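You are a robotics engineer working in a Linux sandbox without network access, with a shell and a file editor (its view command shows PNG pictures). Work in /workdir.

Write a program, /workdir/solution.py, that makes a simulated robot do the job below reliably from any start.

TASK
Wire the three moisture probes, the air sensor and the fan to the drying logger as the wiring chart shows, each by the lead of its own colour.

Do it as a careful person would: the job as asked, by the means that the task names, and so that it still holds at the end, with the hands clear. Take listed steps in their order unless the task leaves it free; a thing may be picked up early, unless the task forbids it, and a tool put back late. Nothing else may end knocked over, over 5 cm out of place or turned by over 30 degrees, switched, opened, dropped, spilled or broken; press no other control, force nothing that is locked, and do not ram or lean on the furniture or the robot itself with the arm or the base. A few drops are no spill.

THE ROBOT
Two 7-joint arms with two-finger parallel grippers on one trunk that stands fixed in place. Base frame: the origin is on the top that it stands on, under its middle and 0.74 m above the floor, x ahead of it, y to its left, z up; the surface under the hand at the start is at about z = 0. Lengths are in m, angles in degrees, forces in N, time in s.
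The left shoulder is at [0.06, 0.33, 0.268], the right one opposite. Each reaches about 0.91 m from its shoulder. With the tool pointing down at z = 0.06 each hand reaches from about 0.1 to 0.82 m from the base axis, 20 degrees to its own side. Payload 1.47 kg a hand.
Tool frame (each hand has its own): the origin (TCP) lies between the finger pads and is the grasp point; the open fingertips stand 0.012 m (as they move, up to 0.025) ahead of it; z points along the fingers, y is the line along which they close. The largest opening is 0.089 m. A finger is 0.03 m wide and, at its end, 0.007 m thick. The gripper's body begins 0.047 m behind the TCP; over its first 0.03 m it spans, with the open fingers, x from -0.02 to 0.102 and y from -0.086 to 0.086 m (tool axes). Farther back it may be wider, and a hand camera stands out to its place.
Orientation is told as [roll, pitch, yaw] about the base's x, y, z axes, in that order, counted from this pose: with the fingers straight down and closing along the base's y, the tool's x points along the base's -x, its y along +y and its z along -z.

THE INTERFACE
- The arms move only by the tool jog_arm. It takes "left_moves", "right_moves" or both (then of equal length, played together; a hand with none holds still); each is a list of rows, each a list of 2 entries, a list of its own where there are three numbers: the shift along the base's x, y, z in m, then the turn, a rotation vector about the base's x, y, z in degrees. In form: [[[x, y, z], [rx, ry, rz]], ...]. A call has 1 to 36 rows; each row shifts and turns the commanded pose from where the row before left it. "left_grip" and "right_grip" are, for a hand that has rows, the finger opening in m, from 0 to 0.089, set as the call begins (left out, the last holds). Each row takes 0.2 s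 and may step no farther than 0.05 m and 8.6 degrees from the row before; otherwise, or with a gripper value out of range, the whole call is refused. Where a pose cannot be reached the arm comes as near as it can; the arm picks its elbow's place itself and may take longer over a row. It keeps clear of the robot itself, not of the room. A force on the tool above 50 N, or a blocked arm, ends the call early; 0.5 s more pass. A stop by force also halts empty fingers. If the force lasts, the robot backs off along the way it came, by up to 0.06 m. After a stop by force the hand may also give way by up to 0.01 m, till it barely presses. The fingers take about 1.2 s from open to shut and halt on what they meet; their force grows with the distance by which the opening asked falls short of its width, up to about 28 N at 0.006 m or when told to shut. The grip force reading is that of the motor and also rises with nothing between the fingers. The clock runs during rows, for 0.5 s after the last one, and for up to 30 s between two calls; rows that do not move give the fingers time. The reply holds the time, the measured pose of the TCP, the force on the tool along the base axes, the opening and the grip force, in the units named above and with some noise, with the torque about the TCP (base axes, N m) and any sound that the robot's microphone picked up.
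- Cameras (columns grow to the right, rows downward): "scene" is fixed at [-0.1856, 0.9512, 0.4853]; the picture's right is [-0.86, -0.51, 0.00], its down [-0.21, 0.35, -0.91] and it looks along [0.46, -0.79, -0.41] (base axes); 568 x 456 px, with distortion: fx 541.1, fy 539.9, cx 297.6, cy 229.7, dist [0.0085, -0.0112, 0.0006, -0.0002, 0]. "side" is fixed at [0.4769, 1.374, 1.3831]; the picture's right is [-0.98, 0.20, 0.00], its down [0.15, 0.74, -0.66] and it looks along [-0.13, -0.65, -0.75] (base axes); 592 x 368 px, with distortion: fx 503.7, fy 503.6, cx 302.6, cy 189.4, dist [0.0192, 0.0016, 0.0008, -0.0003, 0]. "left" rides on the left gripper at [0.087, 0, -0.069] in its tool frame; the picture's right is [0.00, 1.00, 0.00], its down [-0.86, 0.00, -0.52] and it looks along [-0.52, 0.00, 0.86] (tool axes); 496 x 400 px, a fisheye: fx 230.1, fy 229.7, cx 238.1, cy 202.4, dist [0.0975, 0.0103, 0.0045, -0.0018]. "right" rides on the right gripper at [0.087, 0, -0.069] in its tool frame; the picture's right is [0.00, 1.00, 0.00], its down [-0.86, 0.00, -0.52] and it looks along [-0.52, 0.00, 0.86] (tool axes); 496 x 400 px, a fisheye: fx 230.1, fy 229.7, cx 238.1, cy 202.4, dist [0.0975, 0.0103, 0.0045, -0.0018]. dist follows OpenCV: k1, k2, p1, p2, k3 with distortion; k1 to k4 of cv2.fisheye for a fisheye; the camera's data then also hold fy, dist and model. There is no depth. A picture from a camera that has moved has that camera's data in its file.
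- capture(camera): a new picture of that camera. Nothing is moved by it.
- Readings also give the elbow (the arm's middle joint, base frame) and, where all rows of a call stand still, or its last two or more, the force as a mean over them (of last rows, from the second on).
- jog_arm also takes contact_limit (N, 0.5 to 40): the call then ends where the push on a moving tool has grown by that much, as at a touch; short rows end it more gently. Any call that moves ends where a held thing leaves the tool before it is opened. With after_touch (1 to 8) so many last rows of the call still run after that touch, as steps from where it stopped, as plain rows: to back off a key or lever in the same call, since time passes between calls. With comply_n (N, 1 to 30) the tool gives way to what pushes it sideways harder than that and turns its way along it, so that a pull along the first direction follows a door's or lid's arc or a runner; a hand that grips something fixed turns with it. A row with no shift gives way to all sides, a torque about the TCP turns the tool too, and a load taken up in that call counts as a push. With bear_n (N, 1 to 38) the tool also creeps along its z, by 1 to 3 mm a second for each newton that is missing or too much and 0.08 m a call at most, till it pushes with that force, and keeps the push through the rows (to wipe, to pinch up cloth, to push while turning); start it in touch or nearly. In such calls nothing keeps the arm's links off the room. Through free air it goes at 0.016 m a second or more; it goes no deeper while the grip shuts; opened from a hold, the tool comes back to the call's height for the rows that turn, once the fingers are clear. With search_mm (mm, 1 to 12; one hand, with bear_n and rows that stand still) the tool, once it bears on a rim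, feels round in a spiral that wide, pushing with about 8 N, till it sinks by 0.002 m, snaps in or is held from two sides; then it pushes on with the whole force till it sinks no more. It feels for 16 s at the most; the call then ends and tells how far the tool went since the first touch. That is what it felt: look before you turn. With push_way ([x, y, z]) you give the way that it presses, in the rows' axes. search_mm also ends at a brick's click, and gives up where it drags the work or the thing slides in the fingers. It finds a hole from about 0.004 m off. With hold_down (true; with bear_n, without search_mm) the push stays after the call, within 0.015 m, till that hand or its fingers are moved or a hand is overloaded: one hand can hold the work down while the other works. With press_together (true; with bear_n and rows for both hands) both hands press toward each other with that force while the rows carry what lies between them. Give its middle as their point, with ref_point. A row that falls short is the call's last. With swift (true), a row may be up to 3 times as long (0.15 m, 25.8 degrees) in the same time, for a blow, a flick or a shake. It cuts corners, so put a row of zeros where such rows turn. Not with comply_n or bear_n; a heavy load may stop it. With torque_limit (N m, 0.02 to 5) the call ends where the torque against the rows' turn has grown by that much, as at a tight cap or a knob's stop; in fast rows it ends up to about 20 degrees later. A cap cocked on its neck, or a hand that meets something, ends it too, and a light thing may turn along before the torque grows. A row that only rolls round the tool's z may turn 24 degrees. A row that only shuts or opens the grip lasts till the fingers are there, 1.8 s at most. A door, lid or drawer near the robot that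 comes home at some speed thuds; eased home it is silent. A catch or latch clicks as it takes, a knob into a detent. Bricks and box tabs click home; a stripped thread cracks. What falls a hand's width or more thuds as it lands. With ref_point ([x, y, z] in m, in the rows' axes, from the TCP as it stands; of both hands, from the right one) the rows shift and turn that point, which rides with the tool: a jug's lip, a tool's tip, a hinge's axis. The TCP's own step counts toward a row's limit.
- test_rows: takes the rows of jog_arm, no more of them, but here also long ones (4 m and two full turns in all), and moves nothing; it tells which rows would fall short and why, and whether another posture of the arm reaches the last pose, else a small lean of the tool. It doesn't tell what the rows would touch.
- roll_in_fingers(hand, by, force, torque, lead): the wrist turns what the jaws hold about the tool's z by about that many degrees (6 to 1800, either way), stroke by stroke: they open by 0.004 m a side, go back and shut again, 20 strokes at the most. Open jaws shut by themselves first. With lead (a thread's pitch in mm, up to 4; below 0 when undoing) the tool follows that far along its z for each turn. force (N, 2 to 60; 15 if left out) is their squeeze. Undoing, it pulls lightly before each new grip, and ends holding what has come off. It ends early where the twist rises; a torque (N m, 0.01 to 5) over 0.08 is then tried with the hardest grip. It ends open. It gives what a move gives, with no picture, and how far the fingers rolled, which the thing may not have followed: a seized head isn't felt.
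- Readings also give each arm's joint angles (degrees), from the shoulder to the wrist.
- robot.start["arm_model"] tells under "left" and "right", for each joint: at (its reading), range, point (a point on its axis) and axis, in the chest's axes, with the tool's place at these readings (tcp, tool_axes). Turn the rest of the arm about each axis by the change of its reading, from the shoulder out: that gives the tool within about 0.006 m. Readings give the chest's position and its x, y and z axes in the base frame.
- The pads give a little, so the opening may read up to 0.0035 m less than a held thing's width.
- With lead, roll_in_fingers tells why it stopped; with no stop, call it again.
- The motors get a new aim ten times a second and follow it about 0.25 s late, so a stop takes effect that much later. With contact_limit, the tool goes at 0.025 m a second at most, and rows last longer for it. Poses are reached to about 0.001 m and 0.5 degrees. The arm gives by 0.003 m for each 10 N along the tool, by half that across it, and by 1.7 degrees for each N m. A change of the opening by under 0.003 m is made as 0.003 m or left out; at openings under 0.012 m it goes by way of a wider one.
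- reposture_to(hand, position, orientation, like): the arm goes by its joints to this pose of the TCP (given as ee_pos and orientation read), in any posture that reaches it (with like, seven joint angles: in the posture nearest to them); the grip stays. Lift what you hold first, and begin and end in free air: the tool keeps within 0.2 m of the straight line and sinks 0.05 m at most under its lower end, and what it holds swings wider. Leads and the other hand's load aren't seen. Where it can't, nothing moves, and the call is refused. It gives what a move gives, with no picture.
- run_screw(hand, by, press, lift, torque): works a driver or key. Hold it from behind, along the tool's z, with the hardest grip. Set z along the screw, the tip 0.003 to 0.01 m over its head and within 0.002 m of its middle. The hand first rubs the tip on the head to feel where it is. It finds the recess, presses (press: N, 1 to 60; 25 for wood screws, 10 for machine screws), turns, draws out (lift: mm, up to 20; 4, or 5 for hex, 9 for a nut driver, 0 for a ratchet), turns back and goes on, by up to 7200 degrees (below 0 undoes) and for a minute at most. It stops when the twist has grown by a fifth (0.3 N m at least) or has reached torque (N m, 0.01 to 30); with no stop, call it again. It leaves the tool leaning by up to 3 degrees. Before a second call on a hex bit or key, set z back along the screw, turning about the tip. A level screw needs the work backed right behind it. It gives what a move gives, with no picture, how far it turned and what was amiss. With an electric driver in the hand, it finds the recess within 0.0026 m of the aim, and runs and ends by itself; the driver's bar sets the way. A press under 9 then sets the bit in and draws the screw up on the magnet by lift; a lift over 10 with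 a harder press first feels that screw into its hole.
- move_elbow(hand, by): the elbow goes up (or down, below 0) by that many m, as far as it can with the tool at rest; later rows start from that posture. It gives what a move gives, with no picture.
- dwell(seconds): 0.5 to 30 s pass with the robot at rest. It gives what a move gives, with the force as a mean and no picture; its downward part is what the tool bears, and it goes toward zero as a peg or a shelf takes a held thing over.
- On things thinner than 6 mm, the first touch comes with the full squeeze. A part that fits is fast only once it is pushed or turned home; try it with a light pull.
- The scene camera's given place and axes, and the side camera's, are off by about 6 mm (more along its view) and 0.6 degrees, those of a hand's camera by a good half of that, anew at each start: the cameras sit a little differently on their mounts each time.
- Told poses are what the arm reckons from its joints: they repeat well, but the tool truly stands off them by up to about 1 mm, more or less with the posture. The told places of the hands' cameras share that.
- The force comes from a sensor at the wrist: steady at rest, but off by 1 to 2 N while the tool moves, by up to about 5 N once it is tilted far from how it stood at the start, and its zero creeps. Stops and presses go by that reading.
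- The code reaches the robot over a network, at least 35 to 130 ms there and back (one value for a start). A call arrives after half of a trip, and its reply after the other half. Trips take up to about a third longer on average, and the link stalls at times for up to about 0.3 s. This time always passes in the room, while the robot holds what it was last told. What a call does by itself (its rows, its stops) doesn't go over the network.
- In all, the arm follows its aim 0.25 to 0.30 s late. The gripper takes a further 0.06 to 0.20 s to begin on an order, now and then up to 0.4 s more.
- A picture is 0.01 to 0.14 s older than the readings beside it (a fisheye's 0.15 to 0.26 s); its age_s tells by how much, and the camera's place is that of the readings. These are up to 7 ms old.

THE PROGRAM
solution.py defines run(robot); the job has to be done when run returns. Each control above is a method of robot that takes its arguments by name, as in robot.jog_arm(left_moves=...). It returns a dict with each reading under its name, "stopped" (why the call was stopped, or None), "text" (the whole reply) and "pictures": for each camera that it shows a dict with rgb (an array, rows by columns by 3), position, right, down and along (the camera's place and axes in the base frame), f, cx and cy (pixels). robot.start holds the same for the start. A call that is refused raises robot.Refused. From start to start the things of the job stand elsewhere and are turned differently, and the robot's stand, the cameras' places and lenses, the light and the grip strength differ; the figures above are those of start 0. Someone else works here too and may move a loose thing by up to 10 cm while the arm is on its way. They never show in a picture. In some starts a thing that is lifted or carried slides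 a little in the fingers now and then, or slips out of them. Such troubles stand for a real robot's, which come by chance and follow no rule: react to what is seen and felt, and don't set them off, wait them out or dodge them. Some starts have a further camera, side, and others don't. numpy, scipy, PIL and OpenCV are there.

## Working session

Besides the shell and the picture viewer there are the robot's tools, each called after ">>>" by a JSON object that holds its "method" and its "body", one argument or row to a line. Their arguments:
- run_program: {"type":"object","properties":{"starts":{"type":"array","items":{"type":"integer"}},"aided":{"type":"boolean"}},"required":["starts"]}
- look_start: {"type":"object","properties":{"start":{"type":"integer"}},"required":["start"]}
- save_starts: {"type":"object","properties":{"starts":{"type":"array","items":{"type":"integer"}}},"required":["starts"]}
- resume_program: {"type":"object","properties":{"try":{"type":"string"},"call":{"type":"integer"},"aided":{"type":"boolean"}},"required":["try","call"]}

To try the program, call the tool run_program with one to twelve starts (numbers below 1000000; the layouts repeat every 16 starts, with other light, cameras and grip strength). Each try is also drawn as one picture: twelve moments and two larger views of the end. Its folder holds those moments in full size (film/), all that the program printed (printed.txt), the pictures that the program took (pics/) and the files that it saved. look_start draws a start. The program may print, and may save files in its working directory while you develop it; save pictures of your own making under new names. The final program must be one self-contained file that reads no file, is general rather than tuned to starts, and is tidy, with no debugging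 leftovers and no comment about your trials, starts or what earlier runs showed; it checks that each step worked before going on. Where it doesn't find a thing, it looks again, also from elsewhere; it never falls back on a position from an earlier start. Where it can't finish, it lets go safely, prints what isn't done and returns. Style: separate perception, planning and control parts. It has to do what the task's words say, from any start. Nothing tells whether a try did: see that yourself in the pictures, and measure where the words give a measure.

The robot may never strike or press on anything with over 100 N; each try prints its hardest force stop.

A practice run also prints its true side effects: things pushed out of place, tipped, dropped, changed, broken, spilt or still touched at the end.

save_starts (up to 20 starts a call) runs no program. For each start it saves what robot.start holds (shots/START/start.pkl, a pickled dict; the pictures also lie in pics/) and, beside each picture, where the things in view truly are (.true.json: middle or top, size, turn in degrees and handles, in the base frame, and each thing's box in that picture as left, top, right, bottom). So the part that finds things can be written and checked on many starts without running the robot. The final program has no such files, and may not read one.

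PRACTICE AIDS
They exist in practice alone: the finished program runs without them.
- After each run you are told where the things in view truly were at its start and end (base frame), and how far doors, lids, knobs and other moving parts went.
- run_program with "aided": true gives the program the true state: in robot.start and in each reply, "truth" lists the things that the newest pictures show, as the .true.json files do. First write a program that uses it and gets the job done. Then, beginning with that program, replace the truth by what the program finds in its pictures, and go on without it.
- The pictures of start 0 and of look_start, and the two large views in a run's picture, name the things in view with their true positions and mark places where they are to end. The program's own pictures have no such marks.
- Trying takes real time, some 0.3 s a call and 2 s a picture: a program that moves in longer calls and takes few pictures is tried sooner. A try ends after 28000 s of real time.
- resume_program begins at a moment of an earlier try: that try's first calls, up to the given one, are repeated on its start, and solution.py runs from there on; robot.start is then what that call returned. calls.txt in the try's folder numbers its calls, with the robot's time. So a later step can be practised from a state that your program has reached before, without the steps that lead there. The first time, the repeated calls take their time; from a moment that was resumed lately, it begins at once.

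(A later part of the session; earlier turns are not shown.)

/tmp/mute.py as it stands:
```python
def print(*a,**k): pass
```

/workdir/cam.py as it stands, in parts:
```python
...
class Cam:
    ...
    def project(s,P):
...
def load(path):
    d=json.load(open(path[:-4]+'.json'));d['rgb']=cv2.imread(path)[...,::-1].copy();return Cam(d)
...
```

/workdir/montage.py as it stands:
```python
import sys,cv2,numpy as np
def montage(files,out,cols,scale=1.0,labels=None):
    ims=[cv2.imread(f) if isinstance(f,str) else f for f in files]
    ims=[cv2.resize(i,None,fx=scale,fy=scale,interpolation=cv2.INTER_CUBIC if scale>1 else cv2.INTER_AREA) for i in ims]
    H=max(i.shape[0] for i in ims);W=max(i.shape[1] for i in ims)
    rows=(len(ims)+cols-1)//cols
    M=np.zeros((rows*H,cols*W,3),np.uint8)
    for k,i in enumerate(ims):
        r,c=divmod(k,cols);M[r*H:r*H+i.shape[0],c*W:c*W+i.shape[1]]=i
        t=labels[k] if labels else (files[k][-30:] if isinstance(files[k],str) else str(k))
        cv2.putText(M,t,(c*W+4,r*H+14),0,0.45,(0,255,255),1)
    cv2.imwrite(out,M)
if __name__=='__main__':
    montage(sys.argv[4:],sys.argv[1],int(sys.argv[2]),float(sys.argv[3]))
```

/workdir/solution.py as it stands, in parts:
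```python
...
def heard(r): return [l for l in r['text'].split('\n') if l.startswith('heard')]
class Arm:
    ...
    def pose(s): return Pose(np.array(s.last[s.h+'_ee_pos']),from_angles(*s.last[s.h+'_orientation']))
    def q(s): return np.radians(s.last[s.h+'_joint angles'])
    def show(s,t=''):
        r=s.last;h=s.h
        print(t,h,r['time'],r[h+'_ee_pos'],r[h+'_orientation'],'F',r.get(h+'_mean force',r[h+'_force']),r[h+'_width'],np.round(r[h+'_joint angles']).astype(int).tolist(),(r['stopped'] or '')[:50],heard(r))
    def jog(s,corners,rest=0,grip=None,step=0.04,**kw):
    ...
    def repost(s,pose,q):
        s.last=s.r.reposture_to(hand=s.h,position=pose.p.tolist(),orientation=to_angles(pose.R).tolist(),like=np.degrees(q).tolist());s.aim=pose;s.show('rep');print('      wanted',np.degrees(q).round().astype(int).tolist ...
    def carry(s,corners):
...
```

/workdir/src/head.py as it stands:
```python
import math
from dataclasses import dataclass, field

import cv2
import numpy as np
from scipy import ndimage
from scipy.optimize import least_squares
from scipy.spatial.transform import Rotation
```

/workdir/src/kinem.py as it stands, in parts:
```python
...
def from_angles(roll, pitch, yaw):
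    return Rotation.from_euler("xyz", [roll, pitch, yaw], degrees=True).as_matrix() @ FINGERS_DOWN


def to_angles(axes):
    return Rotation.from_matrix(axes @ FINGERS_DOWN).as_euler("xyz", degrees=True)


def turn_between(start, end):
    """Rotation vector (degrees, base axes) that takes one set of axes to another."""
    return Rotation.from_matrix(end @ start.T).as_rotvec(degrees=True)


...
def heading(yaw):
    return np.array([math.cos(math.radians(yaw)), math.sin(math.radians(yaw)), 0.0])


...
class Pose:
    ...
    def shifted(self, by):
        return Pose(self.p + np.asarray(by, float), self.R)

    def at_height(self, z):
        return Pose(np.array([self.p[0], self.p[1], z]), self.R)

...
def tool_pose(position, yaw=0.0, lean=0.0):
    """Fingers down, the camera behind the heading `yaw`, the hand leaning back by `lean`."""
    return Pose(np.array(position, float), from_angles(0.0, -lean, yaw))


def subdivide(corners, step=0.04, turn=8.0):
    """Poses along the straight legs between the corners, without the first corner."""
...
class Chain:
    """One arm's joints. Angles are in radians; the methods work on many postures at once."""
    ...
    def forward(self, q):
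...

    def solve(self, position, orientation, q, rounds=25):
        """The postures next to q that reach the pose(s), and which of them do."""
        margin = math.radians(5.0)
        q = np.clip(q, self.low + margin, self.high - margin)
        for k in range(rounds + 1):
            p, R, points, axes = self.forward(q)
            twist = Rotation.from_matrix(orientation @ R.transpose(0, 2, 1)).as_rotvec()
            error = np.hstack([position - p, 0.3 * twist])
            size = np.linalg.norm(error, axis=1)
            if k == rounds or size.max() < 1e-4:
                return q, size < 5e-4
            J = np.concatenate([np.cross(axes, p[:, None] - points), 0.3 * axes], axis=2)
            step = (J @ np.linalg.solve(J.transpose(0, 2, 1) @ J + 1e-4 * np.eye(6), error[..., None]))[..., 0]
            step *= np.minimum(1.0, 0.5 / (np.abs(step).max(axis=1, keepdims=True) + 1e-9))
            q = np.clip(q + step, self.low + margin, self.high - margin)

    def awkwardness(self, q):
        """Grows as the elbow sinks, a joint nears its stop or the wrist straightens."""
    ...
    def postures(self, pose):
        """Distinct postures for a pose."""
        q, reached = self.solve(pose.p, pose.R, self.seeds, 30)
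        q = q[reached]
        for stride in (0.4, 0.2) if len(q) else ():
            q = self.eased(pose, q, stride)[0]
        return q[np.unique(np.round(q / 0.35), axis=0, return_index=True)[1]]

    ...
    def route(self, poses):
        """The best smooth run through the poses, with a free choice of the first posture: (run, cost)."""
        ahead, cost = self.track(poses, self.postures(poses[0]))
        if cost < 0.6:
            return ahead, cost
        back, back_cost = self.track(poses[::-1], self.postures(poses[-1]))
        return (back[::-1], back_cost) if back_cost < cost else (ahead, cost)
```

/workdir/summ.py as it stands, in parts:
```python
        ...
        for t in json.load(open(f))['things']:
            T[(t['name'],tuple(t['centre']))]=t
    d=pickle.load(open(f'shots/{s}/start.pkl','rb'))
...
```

View /workdir/tmp/m.png

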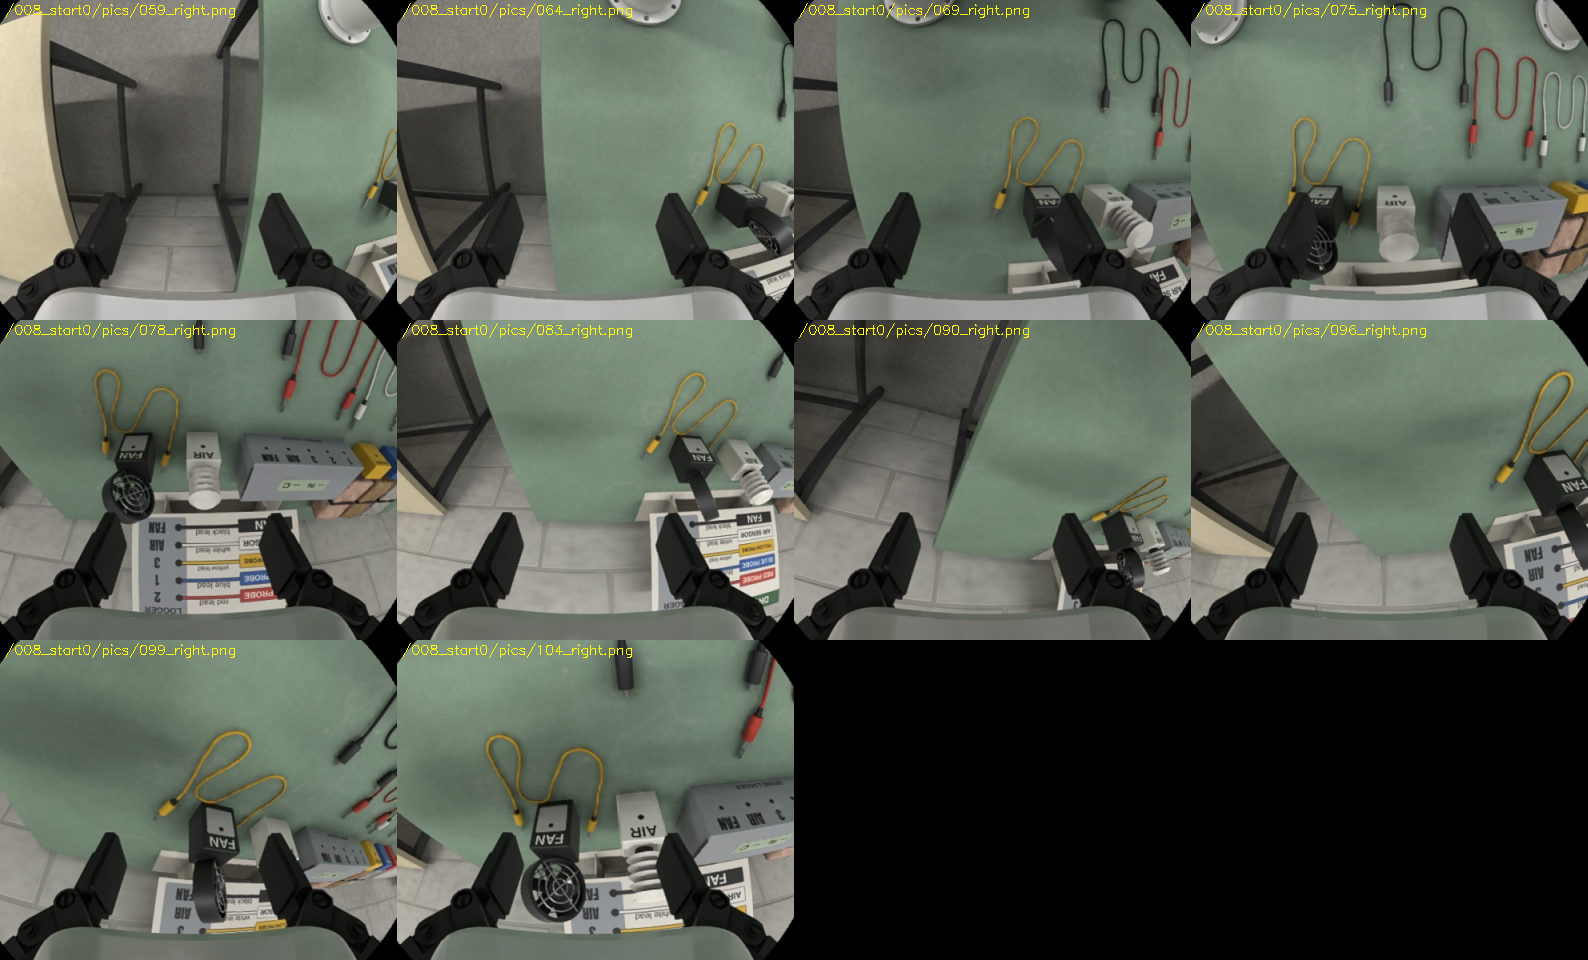

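```bash
cd /workdir; cat > sv.py <<'EOF'
import glob,cam,numpy as np,cv2
def folder(s): return glob.glob('runs/00[89]_start%d'%s)[0]
def views(s,h): return [f for f in sorted(glob.glob(folder(s)+'/pics/*_%s.png'%h)) if '/000_' not in f]
EOF
cat > t7.py <<'EOF'
from sv import *
import montage
out=[]
for s in range(16):
    res=0.002
    X,Y=np.meshgrid(np.arange(0.52,0.0,-res),np.arange(0.95,-0.95,-res),indexing='ij')
    P=np.stack([X,Y,np.full_like(X,0.003)],-1)
    best=np.full(X.shape,1e9);im=np.zeros(X.shape+(3,),np.uint8)
    for h in ('left','right'):
        for f in views(s,h)[:4]:
            c=cam.load(f);uv=c.project(P).astype(np.float32)
            o=cv2.remap(c.rgb,uv[...,0],uv[...,1],cv2.INTER_LINEAR)
            d=np.linalg.norm(P-c.p,axis=-1)
            bad=(uv[...,1]>238)&(np.abs(uv[...,0]-240)>70)|(uv[...,1]<0)|(uv[...,1]>350)
            d[bad]+=1
            m=d<best;im[m]=o[m];best[m]=d[m]
    im=im[...,::-1].copy()
    for x in (0.1,0.2,0.3,0.4):
        for y in np.arange(-0.9,0.91,0.1): cv2.circle(im,(int((0.95-y)/res),int((0.52-x)/res)),1,(255,0,255),-1)
    out.append(im)
montage.montage(out[:8],'tmp/o1.png',2,1.0,[str(i) for i in range(8)])
montage.montage(out[8:],'tmp/o2.png',2,1.0,[str(i) for i in range(8,16)])
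EOF
python t7.py
```

```text
(no output)
```

View /workdir/tmp/o1.png

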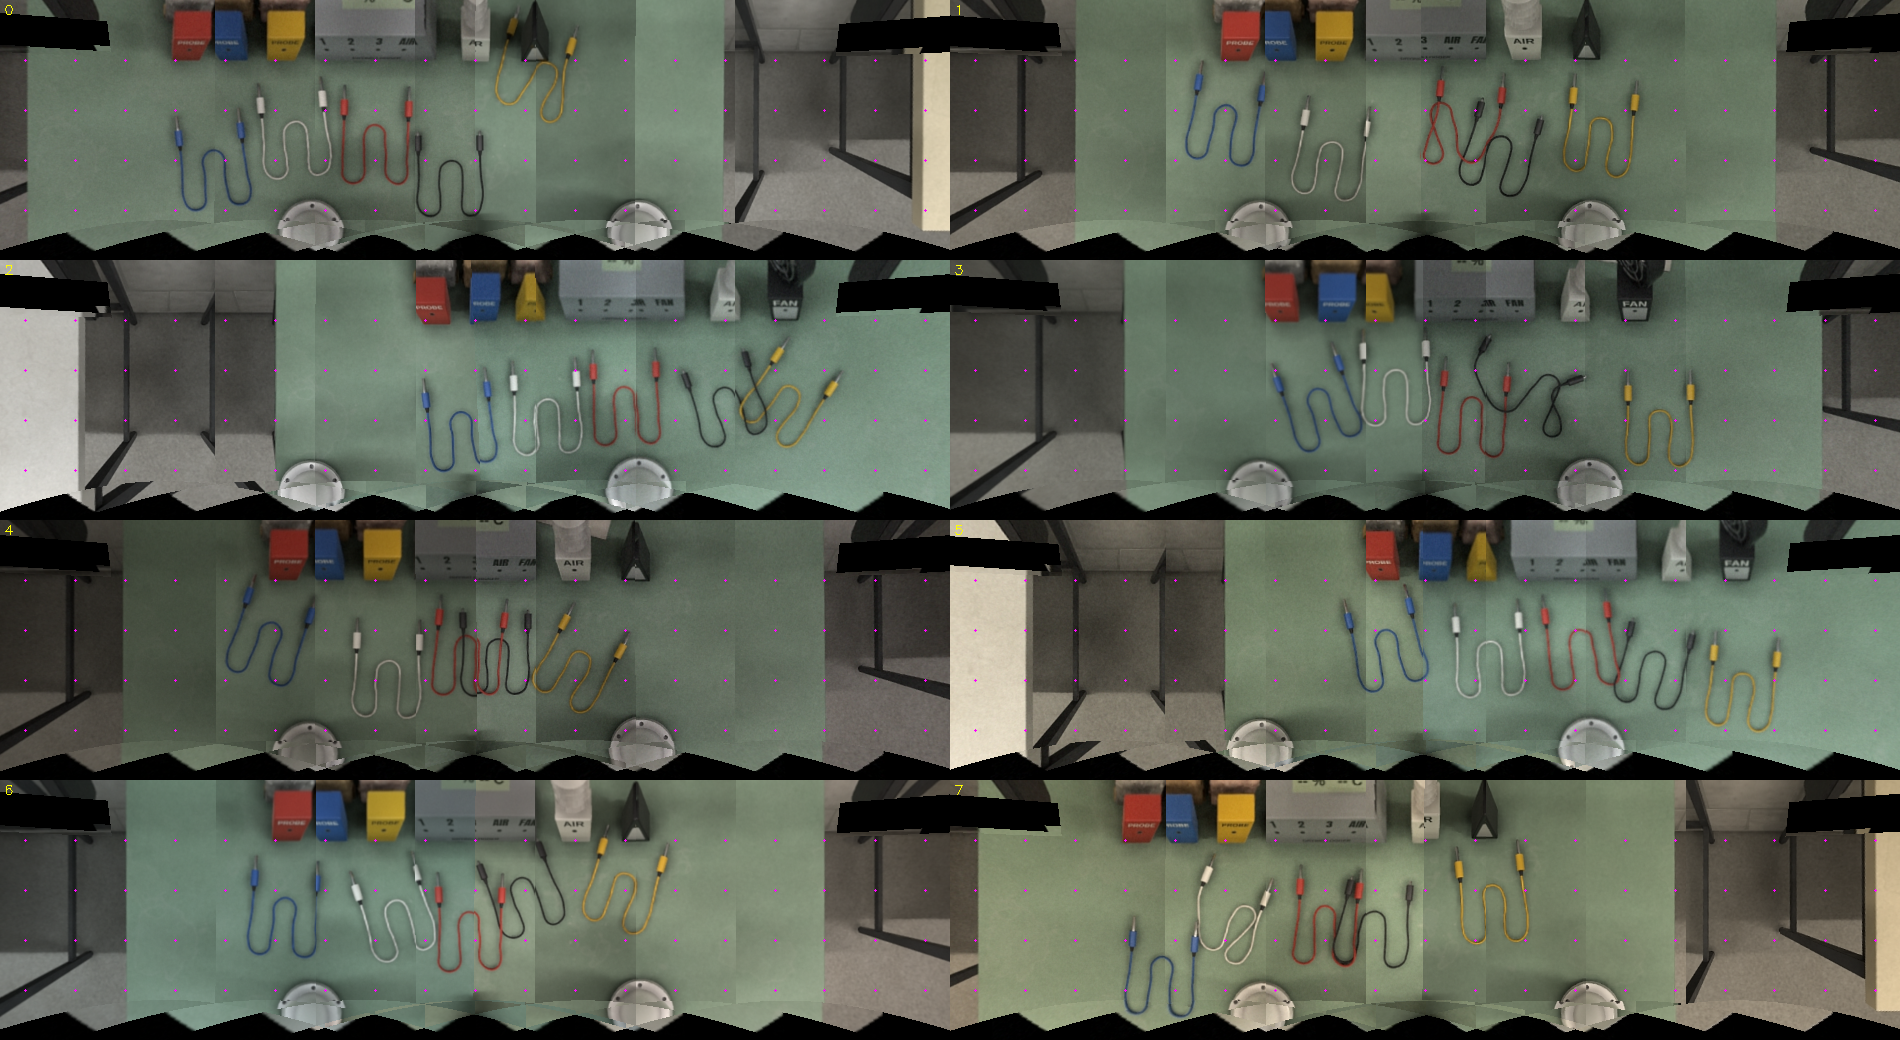

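View /workdir/tmp/o2.png

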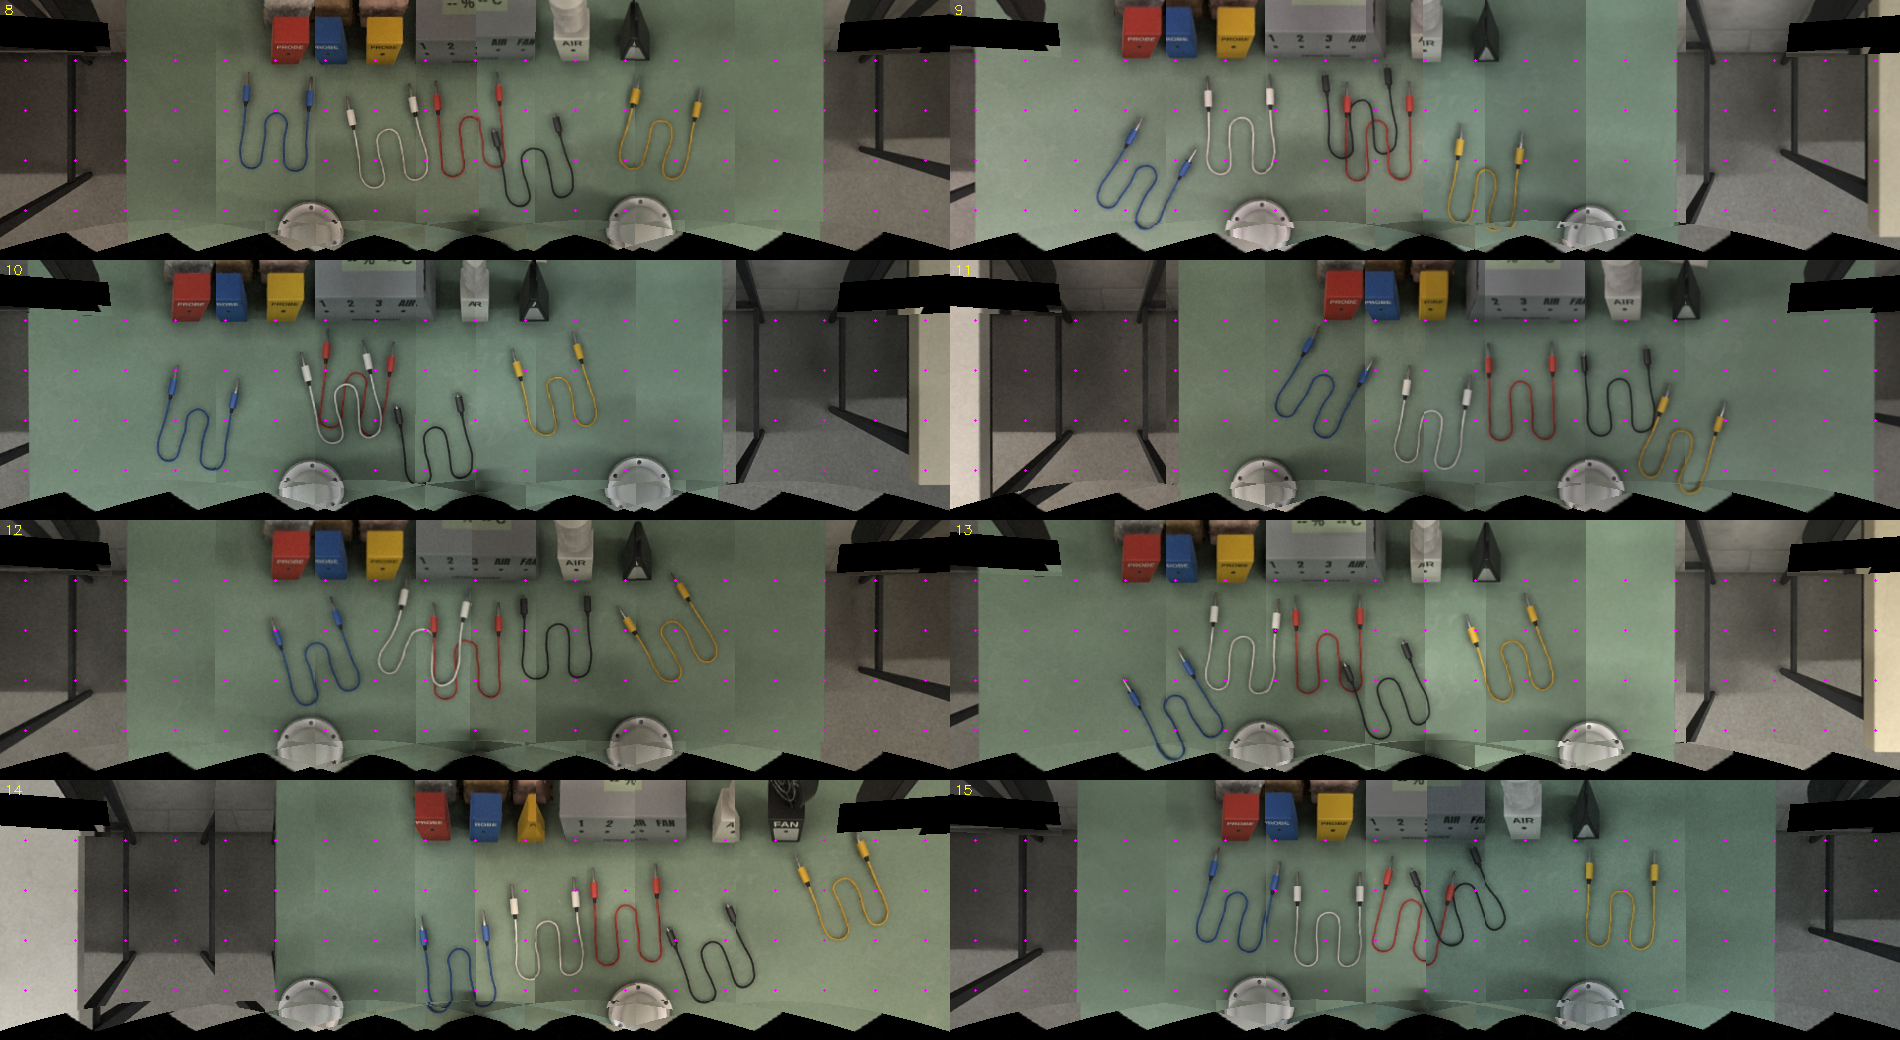

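```bash
cd /workdir; cat > t8.py <<'EOF'
exec(open('src/head.py').read()+open('src/kinem.py').read())
import pickle,json
st=pickle.load(open('shots/1/start.pkl','rb'))
C=Chain(st,'left')
for z in (0.45,0.55,0.65):
  for lean in (0,25,50,75):
    row=[]
    for y in np.arange(-0.3,0.75,0.1):
        yaw=0
        q=C.postures(tool_pose([0.27,y,z],yaw,lean))
        row.append('%4.1f'%C.awkwardness(q).min() if len(q) else '  - ')
    print(z,'%2d'%lean,' '.join(row))
print(json.load(open('shots/1/pics/000_scene.true.json')) if 0 else '')
import glob
for f in glob.glob('shots/1/pics/*scene*.true.json'):
    for t in json.load(open(f)):
        if 'chart' in str(t) or 'yellow' in str(t):print(t)
EOF
python t8.py
```

```text
0.45  0   -    -   0.0  0.0  0.0  0.2  0.3  0.3  0.1  0.0  0.0
0.45 25   -   0.2  0.0  0.0  0.2  0.5  0.7  0.6  0.4  0.1  0.0
0.45 50  0.7  0.1  0.0  0.0  0.2  0.4  0.7  0.6  0.3  0.2  0.0
0.45 75  0.5  0.1  0.0  0.0  0.3  0.5  1.0  0.8  0.4  0.2  0.0
0.55  0   -    -    -   0.0  0.0  0.0  0.1  0.1  0.0  0.0  0.1
0.55 25   -    -   0.0  0.0  0.1  0.3  0.4  0.4  0.2  0.0  0.0
0.55 50   -   0.2  0.0  0.0  0.2  0.4  0.5  0.5  0.4  0.1  0.0
0.55 75  0.7  0.1  0.0  0.0  0.3  0.4  0.8  0.6  0.4  0.2  0.0
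0.65  0   -    -    -    -    -    -   0.1  0.1   -    -    - 
0.65 25   -    -    -   0.1  0.0  0.0  0.2  0.1  0.0  0.0   - 
0.65 50   -    -   0.1  0.0  0.1  0.3  0.5  0.4  0.2  0.0  0.0
0.65 75   -   0.2  0.0  0.0  0.2  0.4  0.5  0.4  0.3  0.1  0.0
```

```bash
cd /workdir; cat > src/arm.py <<'EOF'


# ----------------------------------------------------------------------------
# Control: the arms
# ----------------------------------------------------------------------------
STILL = [[0.0, 0.0, 0.0], [0.0, 0.0, 0.0]]


class Setback(Exception):
    """A step did not work; the job looks again and goes on from what it finds."""


class Rig:
    """The link to the robot: keeps the newest readings and the sounds heard."""

    def __init__(self, robot):
        self.robot, self.reading, self.sounds = robot, robot.start, []

    def call(self, control, **arguments):
        try:
            self.reading = getattr(self.robot, control)(**arguments)
        except self.robot.Refused as refusal:
            raise Setback(f"{control} was refused: {refusal}") from refusal
        self.sounds += [line for line in self.reading["text"].splitlines() if line.startswith("heard")]
        return self.reading["stopped"]


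class Arm:
    def __init__(self, rig, side):
        self.rig, self.side = rig, side
        self.chain = Chain(rig.robot.start, side)
        self.outward = np.sign(self.chain.shoulder[1])
        self.mount = np.zeros(6)
        self.aim = self.pose

    def read(self, name):
        return np.array(self.rig.reading[f"{self.side}_{name}"], float)

    @property
    def pose(self):
        return Pose(self.read("ee_pos"), from_angles(*self.read("orientation")))

    @property
    def joints(self):
        return np.radians(self.read("joint angles"))

    @property
    def width(self):
        return float(self.read("width"))

    @property
    def force(self):
        return self.read("mean force" if f"{self.side}_mean force" in self.rig.reading else "force")

    def jog(self, *corners, grip=None, rest=0, limit=None):
        """Straight legs through the corners, then `rest` still rows. Tells whether a touch ended it."""
        poses = [self.aim] + subdivide([self.aim, *corners])
        rows = [[(b.p - a.p).tolist(), turn_between(a.R, b.R).tolist()] for a, b in zip(poses, poses[1:])]
        rows += [STILL] * rest
        options = {} if limit is None else {"contact_limit": limit}
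        if grip is not None:
            options[f"{self.side}_grip"] = grip
        for first in range(0, len(rows), 36):
            if self.rig.call("jog_arm", **{f"{self.side}_moves": rows[first:first + 36]}, **options):
                self.aim = self.pose
                return True
        self.aim = poses[-1]
        return False

    def reposture(self, pose, joints):
        stopped = self.rig.call("reposture_to", hand=self.side, position=pose.p.tolist(),
                                orientation=to_angles(pose.R).tolist(), like=np.degrees(joints).tolist())
        self.aim = self.pose if stopped else pose
        if stopped:
            raise Setback(f"the {self.side} arm was stopped: {stopped}")

    def glide(self, poses, run):
        """Along planned poses by the joints, in as few strides as keep the tool on the path."""
        here = 0
        while here < len(poses) - 1:
            for there in range(len(poses) - 1, here, -1):
                passed = self.chain.forward(np.linspace(run[here], run[there], there - here + 1))[0]
                if np.abs(passed - [pose.p for pose in poses[here:there + 1]]).max() < 0.015:
                    break
            self.reposture(poses[there], run[there])
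            here = there

    def creep(self, poses, run, limit):
        """Along planned poses, slowly and feeling for a snag. Tells whether one ended it."""
        for here in range(0, len(poses) - 1, 4):
            there = min(here + 4, len(poses) - 1)
            if self.jog(*poses[here + 1:there + 1], limit=limit):
                return True
            if np.abs(self.joints - run[there]).max() > 0.35 or np.linalg.norm(self.pose.p - self.aim.p) > 0.004:
                self.reposture(poses[there], run[there])
        return False
EOF
cat > src/dev.py <<'EOF'


_LOG = open("log.txt", "w")
def log(*a):
    _LOG.write(" ".join(str(x) for x in a) + "\n"); _LOG.flush()
np.set_printoptions(suppress=True, precision=4, linewidth=200)
_call = Rig.call
_N = [0]
def _logged(self, control, **arguments):
    try:
        out = _call(self, control, **arguments)
    except Setback as e:
        log("   REFUSED", e); raise
    r = self.reading; _N[0] += 1
    h = arguments.get("hand") or ("left" if "left_moves" in arguments else "right")
    extra = {k: v for k, v in arguments.items() if k in ("contact_limit", "left_grip", "right_grip", "bear_n", "search_mm")}
    log("   ", control[:3], h[0], r["time"], r[h + "_ee_pos"], r[h + "_orientation"], "F", r.get(h + "_mean force", r[h + "_force"]), "w", r[h + "_width"],
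        np.round(r[h + "_joint angles"]).astype(int).tolist(), extra or "", (r["stopped"] or "")[:110], [l for l in r["text"].split("\n") if l.startswith("heard") or "short" in l] or "")
    return out
Rig.call = _logged
EOF
cat > /tmp/x.py <<'EOF'
def run(robot):
    rig=Rig(robot);arms={h:Arm(rig,h) for h in ('left','right')}
    for A in arms.values(): A.jog(A.aim.at_height(0.3),tool_pose([0.25,A.outward*0.6,0.3],A.outward*30))
    tr=robot.start['truth'];log(tr)
    reds=[t for t in tr if t['name']=='red plug']
    t=max(reds,key=lambda t:t['middle'][1]);yaw=t['turn']+90 if 'turn' in t else t['turned']+90
    c=np.array(t['middle'])-0.014*heading(yaw)
    y0=c[1]
    pick=tool_pose([c[0],c[1],0.10],yaw)
    up=tool_pose([c[0]-0.03,y0,0.30],yaw);top=tool_pose([0.27,y0,0.68],0,60)
    over=tool_pose([0.32,y0+0.15,0.68],0,60);touch=tool_pose([0.32,y0+0.15,0.55],0,45)
    back=tool_pose([0.2,y0+0.15,0.40],0,20)
    sock=tool_pose([0.32,y0+0.35,0.08])
    legs=[[pick,up,top],[top,over],[over,touch],[touch,back],[back,sock]]
    poses=[pick];cuts=[0]
    for l in legs: poses+=subdivide(l);cuts.append(len(poses)-1)
    best=min(((A,)+A.chain.route(poses) for A in arms.values()),key=lambda b:b[2]);A,q,cost=best;log(A.side,cost)
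    hi=pick.at_height(0.3);A.jog(tool_pose([0.27,A.outward*0.33,0.33]))
    A.reposture(hi,A.chain.solve(hi.p,hi.R,q[:1])[0][0]);A.reposture(pick,q[0])
    A.jog(pick.at_height(0.04),grip=0.024);A.jog(pick.at_height(0.02),limit=3)
    A.jog(A.aim.shifted([0,0,0.001]),grip=0,rest=5);A.jog(pick)
    def shot():
        robot.capture(camera='scene')
    for k,(a,b) in enumerate(zip(cuts,cuts[1:])):
        n=3 if k in(0,3,4) else 1
        for j in range(n):
            i0,i1=a+(b-a)*j//n,a+(b-a)*(j+1)//n
            log('snag',A.creep(poses[i0:i1+1],q[i0:i1+1],5));shot()
    A.jog(A.aim.at_height(0.027));A.jog(grip=0.03,rest=3);A.jog(A.aim.at_height(0.25))
    A.jog(tool_pose([0.33,y0+0.15,0.25],0,-10),grip=0.089,rest=2);robot.capture(camera=A.side)
EOF
cat src/head.py src/kinem.py src/arm.py src/dev.py /tmp/x.py > solution.py; cat shots/1/pics/*scene*.true.json | head -c 900
```

```text
{"time_s": 0.0, "things": [{"name": "blue lead", "centre": [0.256, 0.405, 0.003], "corners": [[0.194, 0.355, 0.002], [0.311, 0.332, 0.007], [0.332, 0.456, 0.007], [0.215, 0.472, 0.002]], "top_z": 0.007, "box": [127, 184, 175, 210]}, {"name": "blue plug", "centre": [0.365, 0.45, 0.007], "size": [0.014, 0.014, 0.07], "yaw": -100.0, "tilt": 90, "foot_top_z": [0.0, 0.015], "box": [170, 179, 201, 187]}, {"name": "blue plug", "centre": [0.344, 0.326, 0.007], "size": [0.014, 0.014, 0.07], "yaw": -100.0, "tilt": 90, "foot_top_z": [0.0, 0.015], "box": [175, 195, 209, 204]}, {"name": "white lead", "centre": [0.187, 0.192, 0.003], "corners": [[0.129, 0.143, 0.002], [0.242, 0.119, 0.007], [0.264, 0.243, 0.007], [0.147, 0.259, 0.002]], "top_z": 0.007, "box": [126, 216, 167, 250]}, {"name": "white plug", "centre": [0.296, 0.237, 0.007], "size": [0.014, 0.014, 0.07], "yaw": -100.0, "tilt": 90, "foot_to
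```

```bash
cd /workdir; python - <<'EOF'
s=open('/tmp/x.py').read()
s=s.replace("tr=robot.start['truth'];log(tr)","tr=robot.start['truth'];tr=tr['things'] if isinstance(tr,dict) else tr")
s=s.replace("t=max(reds,key=lambda t:t['middle'][1]);yaw=t['turn']+90 if 'turn' in t else t['turned']+90","t=max(reds,key=lambda t:t['centre'][1]);yaw=t['yaw']+90").replace("t['middle']","t['centre']")
open('/tmp/x.py','w').write(s)
EOF
cat src/head.py src/kinem.py src/arm.py src/dev.py /tmp/x.py > solution.py
```

```text
(no output)
```

>>> {"method": "run_program", "body": {
  "starts": [1,4,9,10],
  "aided": true
}}

```text
start 1: the program ran to its end; ended at 99 s after 39 calls; force stops 1, the hardest at 81 N; side effects: none; picture: runs/010_start1/film.png
truly, at the start (base frame, m): blue lead middle [0.256, 0.405, 0.003]; blue plug middle [0.365, 0.45, 0.007], turned -100.0 degrees; blue plug middle [0.344, 0.326, 0.007], turned -100.0 degrees; white lead middle [0.187, 0.192, 0.003]; white plug middle [0.296, 0.237, 0.007], turned -100.0 degrees; white plug middle [0.275, 0.113, 0.007], turned -100.0 degrees; red lead middle [0.252, -0.052, 0.004]; red plug middle [0.35, -0.028, 0.007], turned -96.0 degrees; red plug middle [0.337, -0.154, 0.007], turned -96.0 degrees; black lead middle [0.197, -0.14, 0.003]; black plug middle [0.3, -0.103, 0.007], turned -105.0 degrees; black plug middle [0.267, -0.225, 0.007], turned -105.0 degrees; yellow lead middle [0.231, -0.345, 0.003]; yellow plug middle [0.337, -0.292, 0.007], turned -96.0 degrees; yellow plug middle [0.324, -0.418, 0.007], turned -96.0 degrees; wiring chart middle [0.647, -0.097, 0.169], turned -89.0 degrees
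truly, at the end (base frame, m): blue lead middle [0.256, 0.405, 0.003]; blue plug middle [0.365, 0.45, 0.007], turned -100.0 degrees; blue plug middle [0.344, 0.327, 0.007], turned -99.0 degrees; white lead middle [0.187, 0.192, 0.003]; white plug middle [0.296, 0.237, 0.007], turned -100.0 degrees; white plug middle [0.275, 0.113, 0.007], turned -100.0 degrees; red lead middle [0.209, 0.24, 0.005]; red plug middle [0.333, 0.314, 0.007], turned -97.0 degrees; red plug middle [0.284, 0.143, 0.007], turned -85.0 degrees; black lead middle [0.197, -0.14, 0.003]; black plug middle [0.3, -0.103, 0.007], turned -106.0 degrees; black plug middle [0.267, -0.225, 0.007], turned -105.0 degrees; yellow lead middle [0.231, -0.345, 0.003]; yellow plug middle [0.337, -0.292, 0.007], turned -96.0 degrees; yellow plug middle [0.324, -0.418, 0.007], turned -96.0 degrees; wiring chart middle [0.647, -0.097, 0.169], turned -89.0 degrees

start 4: the program ran to its end; ended at 99 s after 40 calls; force stops 0; side effects: none; picture: runs/010_start4/film.png
truly, at the start (base frame, m): blue lead middle [0.262, 0.417, 0.003]; blue plug middle [0.377, 0.445, 0.007], turned -108.0 degrees; blue plug middle [0.338, 0.326, 0.007], turned -108.0 degrees; white lead middle [0.189, 0.172, 0.003]; white plug middle [0.291, 0.231, 0.007], turned -92.0 degrees; white plug middle [0.287, 0.105, 0.007], turned -92.0 degrees; red lead middle [0.232, 0.016, 0.003]; red plug middle [0.335, 0.066, 0.007], turned -96.0 degrees; red plug middle [0.328, -0.058, 0.007], turned -98.0 degrees; black lead middle [0.228, -0.042, 0.003]; black plug middle [0.319, 0.021, 0.007], turned -88.0 degrees; black plug middle [0.316, -0.104, 0.007], turned -91.0 degrees; yellow lead middle [0.206, -0.19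, 0.003]; yellow plug middle [0.324, -0.181, 0.007], turned -118.0 degrees; yellow plug middle [0.265, -0.292, 0.007], turned -118.0 degrees; wiring chart middle [0.621, -0.082, 0.169], turned -106.0 degrees
truly, at the end (base frame, m): blue lead middle [0.262, 0.415, 0.003]; blue plug middle [0.377, 0.445, 0.007], turned -108.0 degrees; blue plug middle [0.338, 0.326, 0.007], turned -108.0 degrees; white lead middle [0.189, 0.172, 0.003]; white plug middle [0.291, 0.232, 0.007], turned -92.0 degrees; white plug middle [0.287, 0.105, 0.007], turned -92.0 degrees; red lead middle [0.205, 0.318, 0.004]; red plug middle [0.334, 0.42, 0.008], turned -97.0 degrees; red plug middle [0.279, 0.218, 0.007], turned -93.0 degrees; black lead middle [0.229, -0.044, 0.003]; black plug middle [0.32, 0.017, 0.007], turned -89.0 degrees; black plug middle [0.316, -0.104, 0.007], turned -91.0 degrees; yellow lead middle [0.206, -0.19, 0.003]; yellow plug middle [0.324, -0.181, 0.007], turned -118.0 degrees; yellow plug middle [0.265, -0.292, 0.007], turned -118.0 degrees; wiring chart middle [0.621, -0.082, 0.169], turned -106.0 degrees

start 9: the program ran to its end; ended at 102 s after 40 calls; force stops 0; side effects: none; picture: runs/010_start9/film.png
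truly, at the start (base frame, m): blue lead middle [0.136, 0.578, 0.003]; blue plug middle [0.254, 0.584, 0.007], turned -119.0 degrees; blue plug middle [0.193, 0.474, 0.007], turned -119.0 degrees; white lead middle [0.23, 0.369, 0.003]; white plug middle [0.328, 0.435, 0.007], turned -88.0 degrees; white plug middle [0.332, 0.309, 0.007], turned -88.0 degrees; red lead middle [0.219, 0.095, 0.003]; red plug middle [0.318, 0.159, 0.007], turned -90.0 degrees; red plug middle [0.32, 0.032, 0.007], turned -89.0 degrees; black lead middle [0.265, 0.127, 0.004]; black plug middle [0.348, 0.2, 0.007], turned -83.0 degrees; black plug middle [0.362, 0.074, 0.007], turned -84.0 degrees; yellow lead middle [0.138, -0.115, 0.003]; yellow plug middle [0.246, -0.065, 0.007], turned -97.0 degrees; yellow plug middle [0.229, -0.19, 0.007], turned -97.0 degrees; wiring chart middle [0.633, 0.026, 0.169], turned -84.0 degrees
truly, at the end (base frame, m): blue lead middle [0.136, 0.578, 0.003]; blue plug middle [0.254, 0.584, 0.007], turned -119.0 degrees; blue plug middle [0.193, 0.474, 0.007], turned -119.0 degrees; white lead middle [0.23, 0.369, 0.003]; white plug middle [0.328, 0.435, 0.007], turned -88.0 degrees; white plug middle [0.332, 0.309, 0.007], turned -88.0 degrees; red lead middle [0.21, 0.424, 0.008]; red plug middle [0.333, 0.513, 0.008], turned -94.0 degrees; red plug middle [0.29, 0.336, 0.007], turned -96.0 degrees; black lead middle [0.222, 0.099, 0.003]; black plug middle [0.276, 0.193, 0.007], turned -59.0 degrees; black plug middle [0.322, 0.088, 0.007], turned -69.0 degrees; yellow lead middle [0.138, -0.115, 0.003]; yellow plug middle [0.246, -0.065, 0.007], turned -97.0 degrees; yellow plug middle [0.229, -0.19, 0.007], turned -97.0 degrees; wiring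 chart middle [0.633, 0.026, 0.169], turned -84.0 degrees

start 10: the program ran to its end; ended at 93 s after 39 calls; force stops 0; side effects: none; picture: runs/010_start10/film.png
truly, at the start (base frame, m): blue lead middle [0.168, 0.565, 0.003]; blue plug middle [0.279, 0.605, 0.007], turned -102.0 degrees; blue plug middle [0.252, 0.482, 0.007], turned -102.0 degrees; white lead middle [0.22, 0.257, 0.005]; white plug middle [0.305, 0.343, 0.007], turned -76.0 degrees; white plug middle [0.329, 0.219, 0.007], turned -78.0 degrees; red lead middle [0.239, 0.246, 0.003]; red plug middle [0.35, 0.298, 0.007], turned -94.0 degrees; red plug middle [0.324, 0.17, 0.007], turned -97.0 degrees; black lead middle [0.135, 0.078, 0.003]; black plug middle [0.212, 0.156, 0.007], turned -79.0 degrees; black plug middle [0.235, 0.032, 0.007], turned -79.0 degrees; yellow lead middle [0.232, -0.174, 0.003]; yellow plug middle [0.311, -0.085, 0.007], turned -74.0 degrees; yellow plug middle [0.346, -0.207, 0.007], turned -74.0 degrees; wiring chart middle [0.631, 0.055, 0.169], turned -97.0 degrees
truly, at the end (base frame, m): blue lead middle [0.168, 0.565, 0.003]; blue plug middle [0.279, 0.605, 0.007], turned -102.0 degrees; blue plug middle [0.252, 0.482, 0.007], turned -102.0 degrees; white lead middle [0.228, 0.255, 0.003]; white plug middle [0.305, 0.342, 0.007], turned -73.0 degrees; white plug middle [0.342, 0.228, 0.007], turned -73.0 degrees; red lead middle [0.221, 0.561, 0.004]; red plug middle [0.333, 0.649, 0.007], turned -98.0 degrees; red plug middle [0.305, 0.443, 0.007], turned -104.0 degrees; black lead middle [0.135, 0.078, 0.003]; black plug middle [0.212, 0.156, 0.007], turned -79.0 degrees; black plug middle [0.235, 0.032, 0.007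], turned -79.0 degrees; yellow lead middle [0.232, -0.174, 0.003]; yellow plug middle [0.311, -0.085, 0.007], turned -74.0 degrees; yellow plug middle [0.346, -0.207, 0.007], turned -74.0 degrees
```

View /workdir/runs/010_start9/film.png

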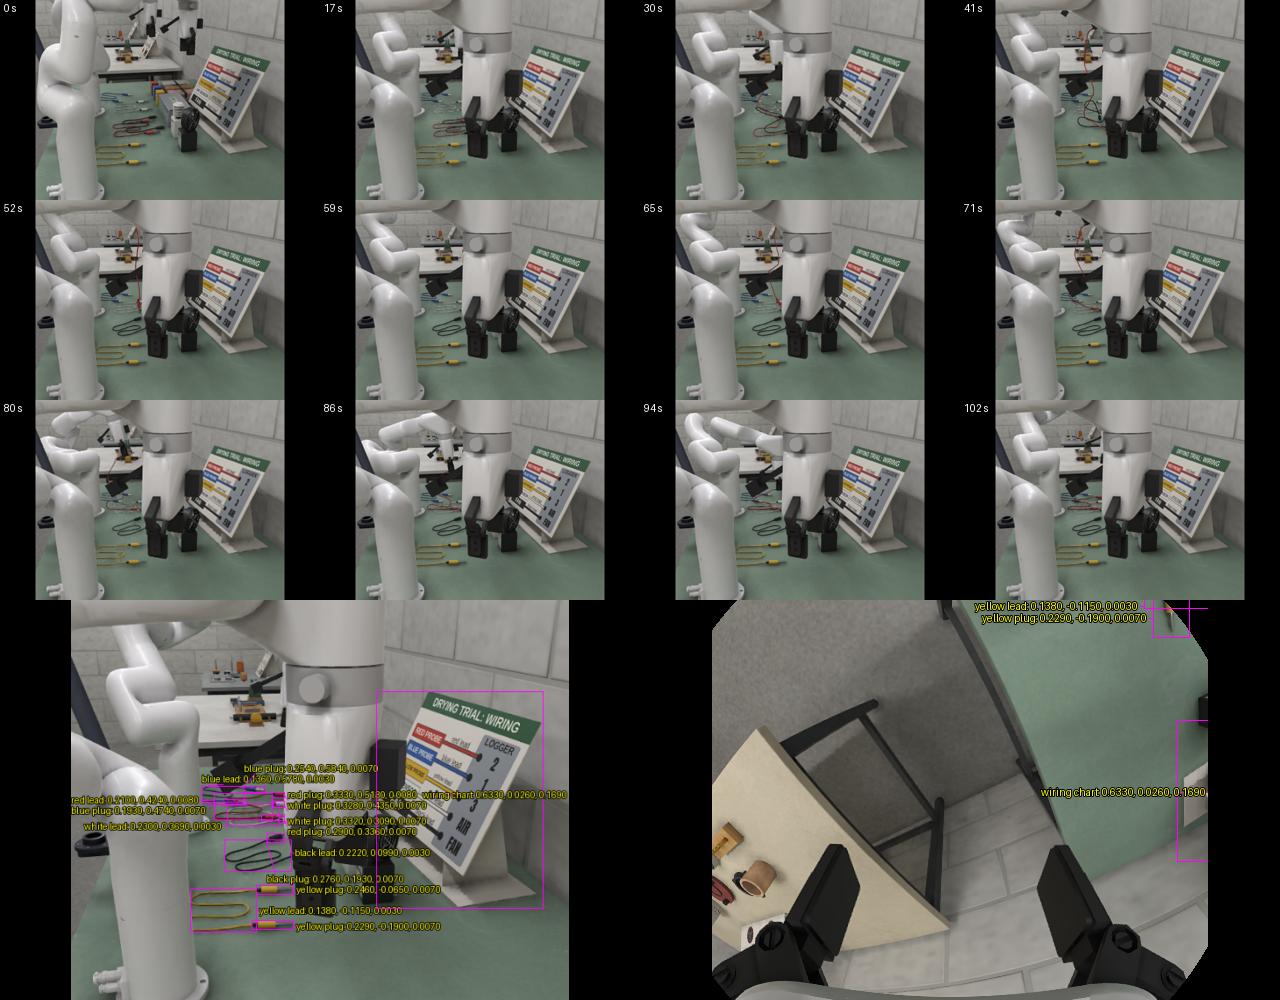

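```bash
cd /workdir; cut -c1-220 runs/010_start1/log.txt
```

```text
    jog l 3.1 [0.2497, 0.5998, 0.2996] [-0.5, 0.1, 29.8] F [-0.1, 0.4, -0.1] w 0.089 [31, -67, -50, 128, -46, 103, -157]   
    jog r 7.3 [0.2504, -0.6004, 0.2998] [0.2, 0.1, -30.1] F [-0.3, 0.0, -0.1] w 0.089 [27, -62, -50, 128, -43, 100, -160]   
left 0.49429762147828
    jog l 10.0 [0.2707, 0.3289, 0.3302] [0.1, 0.2, 0.1] F [0.2, -0.1, 0.0] w 0.089 [46, -61, -23, 140, -20, 99, -149]   
    rep l 12.8 [0.3361, -0.026, 0.3006] [0.1, -0.1, -5.9] F [-0.2, -0.1, 0.1] w 0.089 [57, -6, -4, 111, -1, 74, -133]   
    rep l 15.1 [0.3358, -0.0261, 0.1001] [0.1, -0.1, -6.0] F [0.1, -0.1, -0.3] w 0.089 [55, 7, -2, 131, 0, 42, -134]   
    jog l 16.8 [0.3364, -0.0266, 0.0402] [0.0, 0.2, -5.9] F [0.1, 0.1, -0.1] w 0.0237 [54, 15, -2, 133, 1, 32, -134] {'left_grip': 0.024}  
    jog l 18.4 [0.3367, -0.0264, 0.0244] [0.0, 0.1, -5.9] F [0.4, 0.3, 0.0] w 0.0237 [53, 18, -1, 133, 1, 30, -134] {'contact_limit': 3} stopped in row 1 (left hand): the force on the tool changed by as much as was asked
    jog l 20.3 [0.3365, -0.0265, 0.0255] [0.0, 0.1, -5.9] F [0.02, 0.12, 0.2] w 0.0144 [53, 18, -1, 133, 1, 30, -134] {'left_grip': 0}  
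    jog l 21.4 [0.3351, -0.0267, 0.1002] [-0.2, -0.1, -6.1] F [0.4, 0.5, 0.2] w 0.0144 [53, 7, 0, 131, 0, 41, -134]   
    jog l 27.6 [0.3158, -0.027, 0.2333] [-0.2, -0.2, -6.1] F [0.0, 0.0, 0.1] w 0.0144 [53, -6, 2, 123, 0, 63, -132] {'contact_limit': 5}  
    jog l 29.6 [0.3106, -0.0265, 0.267] [-0.2, -0.2, -6.1] F [0.1, -0.1, -0.3] w 0.0144 [53, -8, 2, 119, 0, 68, -131] {'contact_limit': 5}  
snag False
    jog l 36.4 [0.2948, -0.0268, 0.4143] [0.8, -17.9, -4.8] F [-0.1, 0.1, -0.4] w 0.0144 [56, -16, 8, 107, -14, 81, -120] {'contact_limit': 5}  
    jog l 38.6 [0.2908, -0.027, 0.4516] [1.0, -24.1, -3.9] F [0.2, 0.2, -0.1] w 0.0144 [56, -17, 11, 103, -19, 84, -117] {'contact_limit': 5}  
snag False
    jog l 45.6 [0.2768, -0.0267, 0.6038] [1.2, -48.0, -2.3] F [0.4, -0.1, -0.4] w 0.0144 [54, -15, 23, 85, -41, 94, -113] {'contact_limit': 5}  
    jog l 49.4 [0.2693, -0.0264, 0.6797] [0.4, -60.1, -0.5] F [0.1, -0.2, 0.1] w 0.0144 [53, -11, 31, 75, -55, 99, -114] {'contact_limit': 5}  
snag False
    jog l 56.6 [0.3198, 0.1237, 0.6794] [0.4, -60.0, -0.5] F [0.0, -0.4, 0.0] w 0.0144 [57, -36, 8, 97, -47, 86, -126] {'contact_limit': 5}  
snag False
    jog l 62.6 [0.32, 0.1231, 0.5496] [0.6, -45.0, -0.5] F [0.0, -0.1, -0.2] w 0.0144 [61, -41, 3, 114, -38, 84, -121] {'contact_limit': 5}  
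snag False
    jog l 65.0 [0.2954, 0.1231, 0.5196] [0.3, -40.1, -0.4] F [0.3, -0.1, 0.3] w 0.0144 [62, -43, 4, 117, -33, 87, -119] {'contact_limit': 5}  
snag False
    jog l 69.0 [0.2474, 0.1232, 0.4598] [0.0, -30.0, -0.1] F [0.1, 0.0, -0.2] w 0.0144 [64, -47, 4, 124, -24, 90, -116] {'contact_limit': 5}  
snag False
    jog l 72.9 [0.1991, 0.1238, 0.3991] [0.1, -20.1, -0.1] F [0.1, 0.0, -0.4] w 0.0144 [66, -50, 5, 132, -15, 91, -112] {'contact_limit': 5}  
snag False
    jog l 78.5 [0.2353, 0.1829, 0.3034] [0.2, -14.2, -0.2] F [0.1, 0.0, 0.0] w 0.0144 [64, -62, -7, 151, -19, 84, -119] {'contact_limit': 5}  
snag False
    jog l 84.3 [0.2717, 0.2432, 0.2076] [0.0, -8.3, -0.1] F [0.0, 0.1, -0.2] w 0.0144 [57, -67, -26, 164, -30, 76, -128] {'contact_limit': 5}  
snag False
    jog l 91.5 [0.3197, 0.3233, 0.0797] [-0.1, 0.0, -0.2] F [-0.1, -0.1, -0.1] w 0.0144 [54, -45, -61, 166, -51, 53, -142] {'contact_limit': 5}  
snag False
    jog l 92.9 [0.3192, 0.3225, 0.0389] [0.2, 0.5, -0.3] F [-1.3, 0.3, 1.7] w 0.0141 [60, -35, -72, 167, -56, 41, -140]  stopped in row 2 (left hand): the force on the tool passed its limit at 81 N (the readings are from
    jog l 94.6 [0.3193, 0.3226, 0.0388] [0.2, 0.4, -0.3] F [-0.32, 0.23, 0.43] w 0.0301 [60, -35, -72, 167, -56, 41, -140] {'left_grip': 0.03}  
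    jog l 96.5 [0.3192, 0.3223, 0.2492] [0.2, 0.4, -0.3] F [-0.2, 0.1, -0.1] w 0.0301 [54, -58, -37, 148, -30, 86, -146]   
    jog l 98.6 [0.3308, 0.1234, 0.2492] [-0.2, 9.7, 0.2] F [-0.07, -0.61, -0.15] w 0.089 [76, -25, -37, 132, -8, 76, -134] {'left_grip': 0.089}  
```

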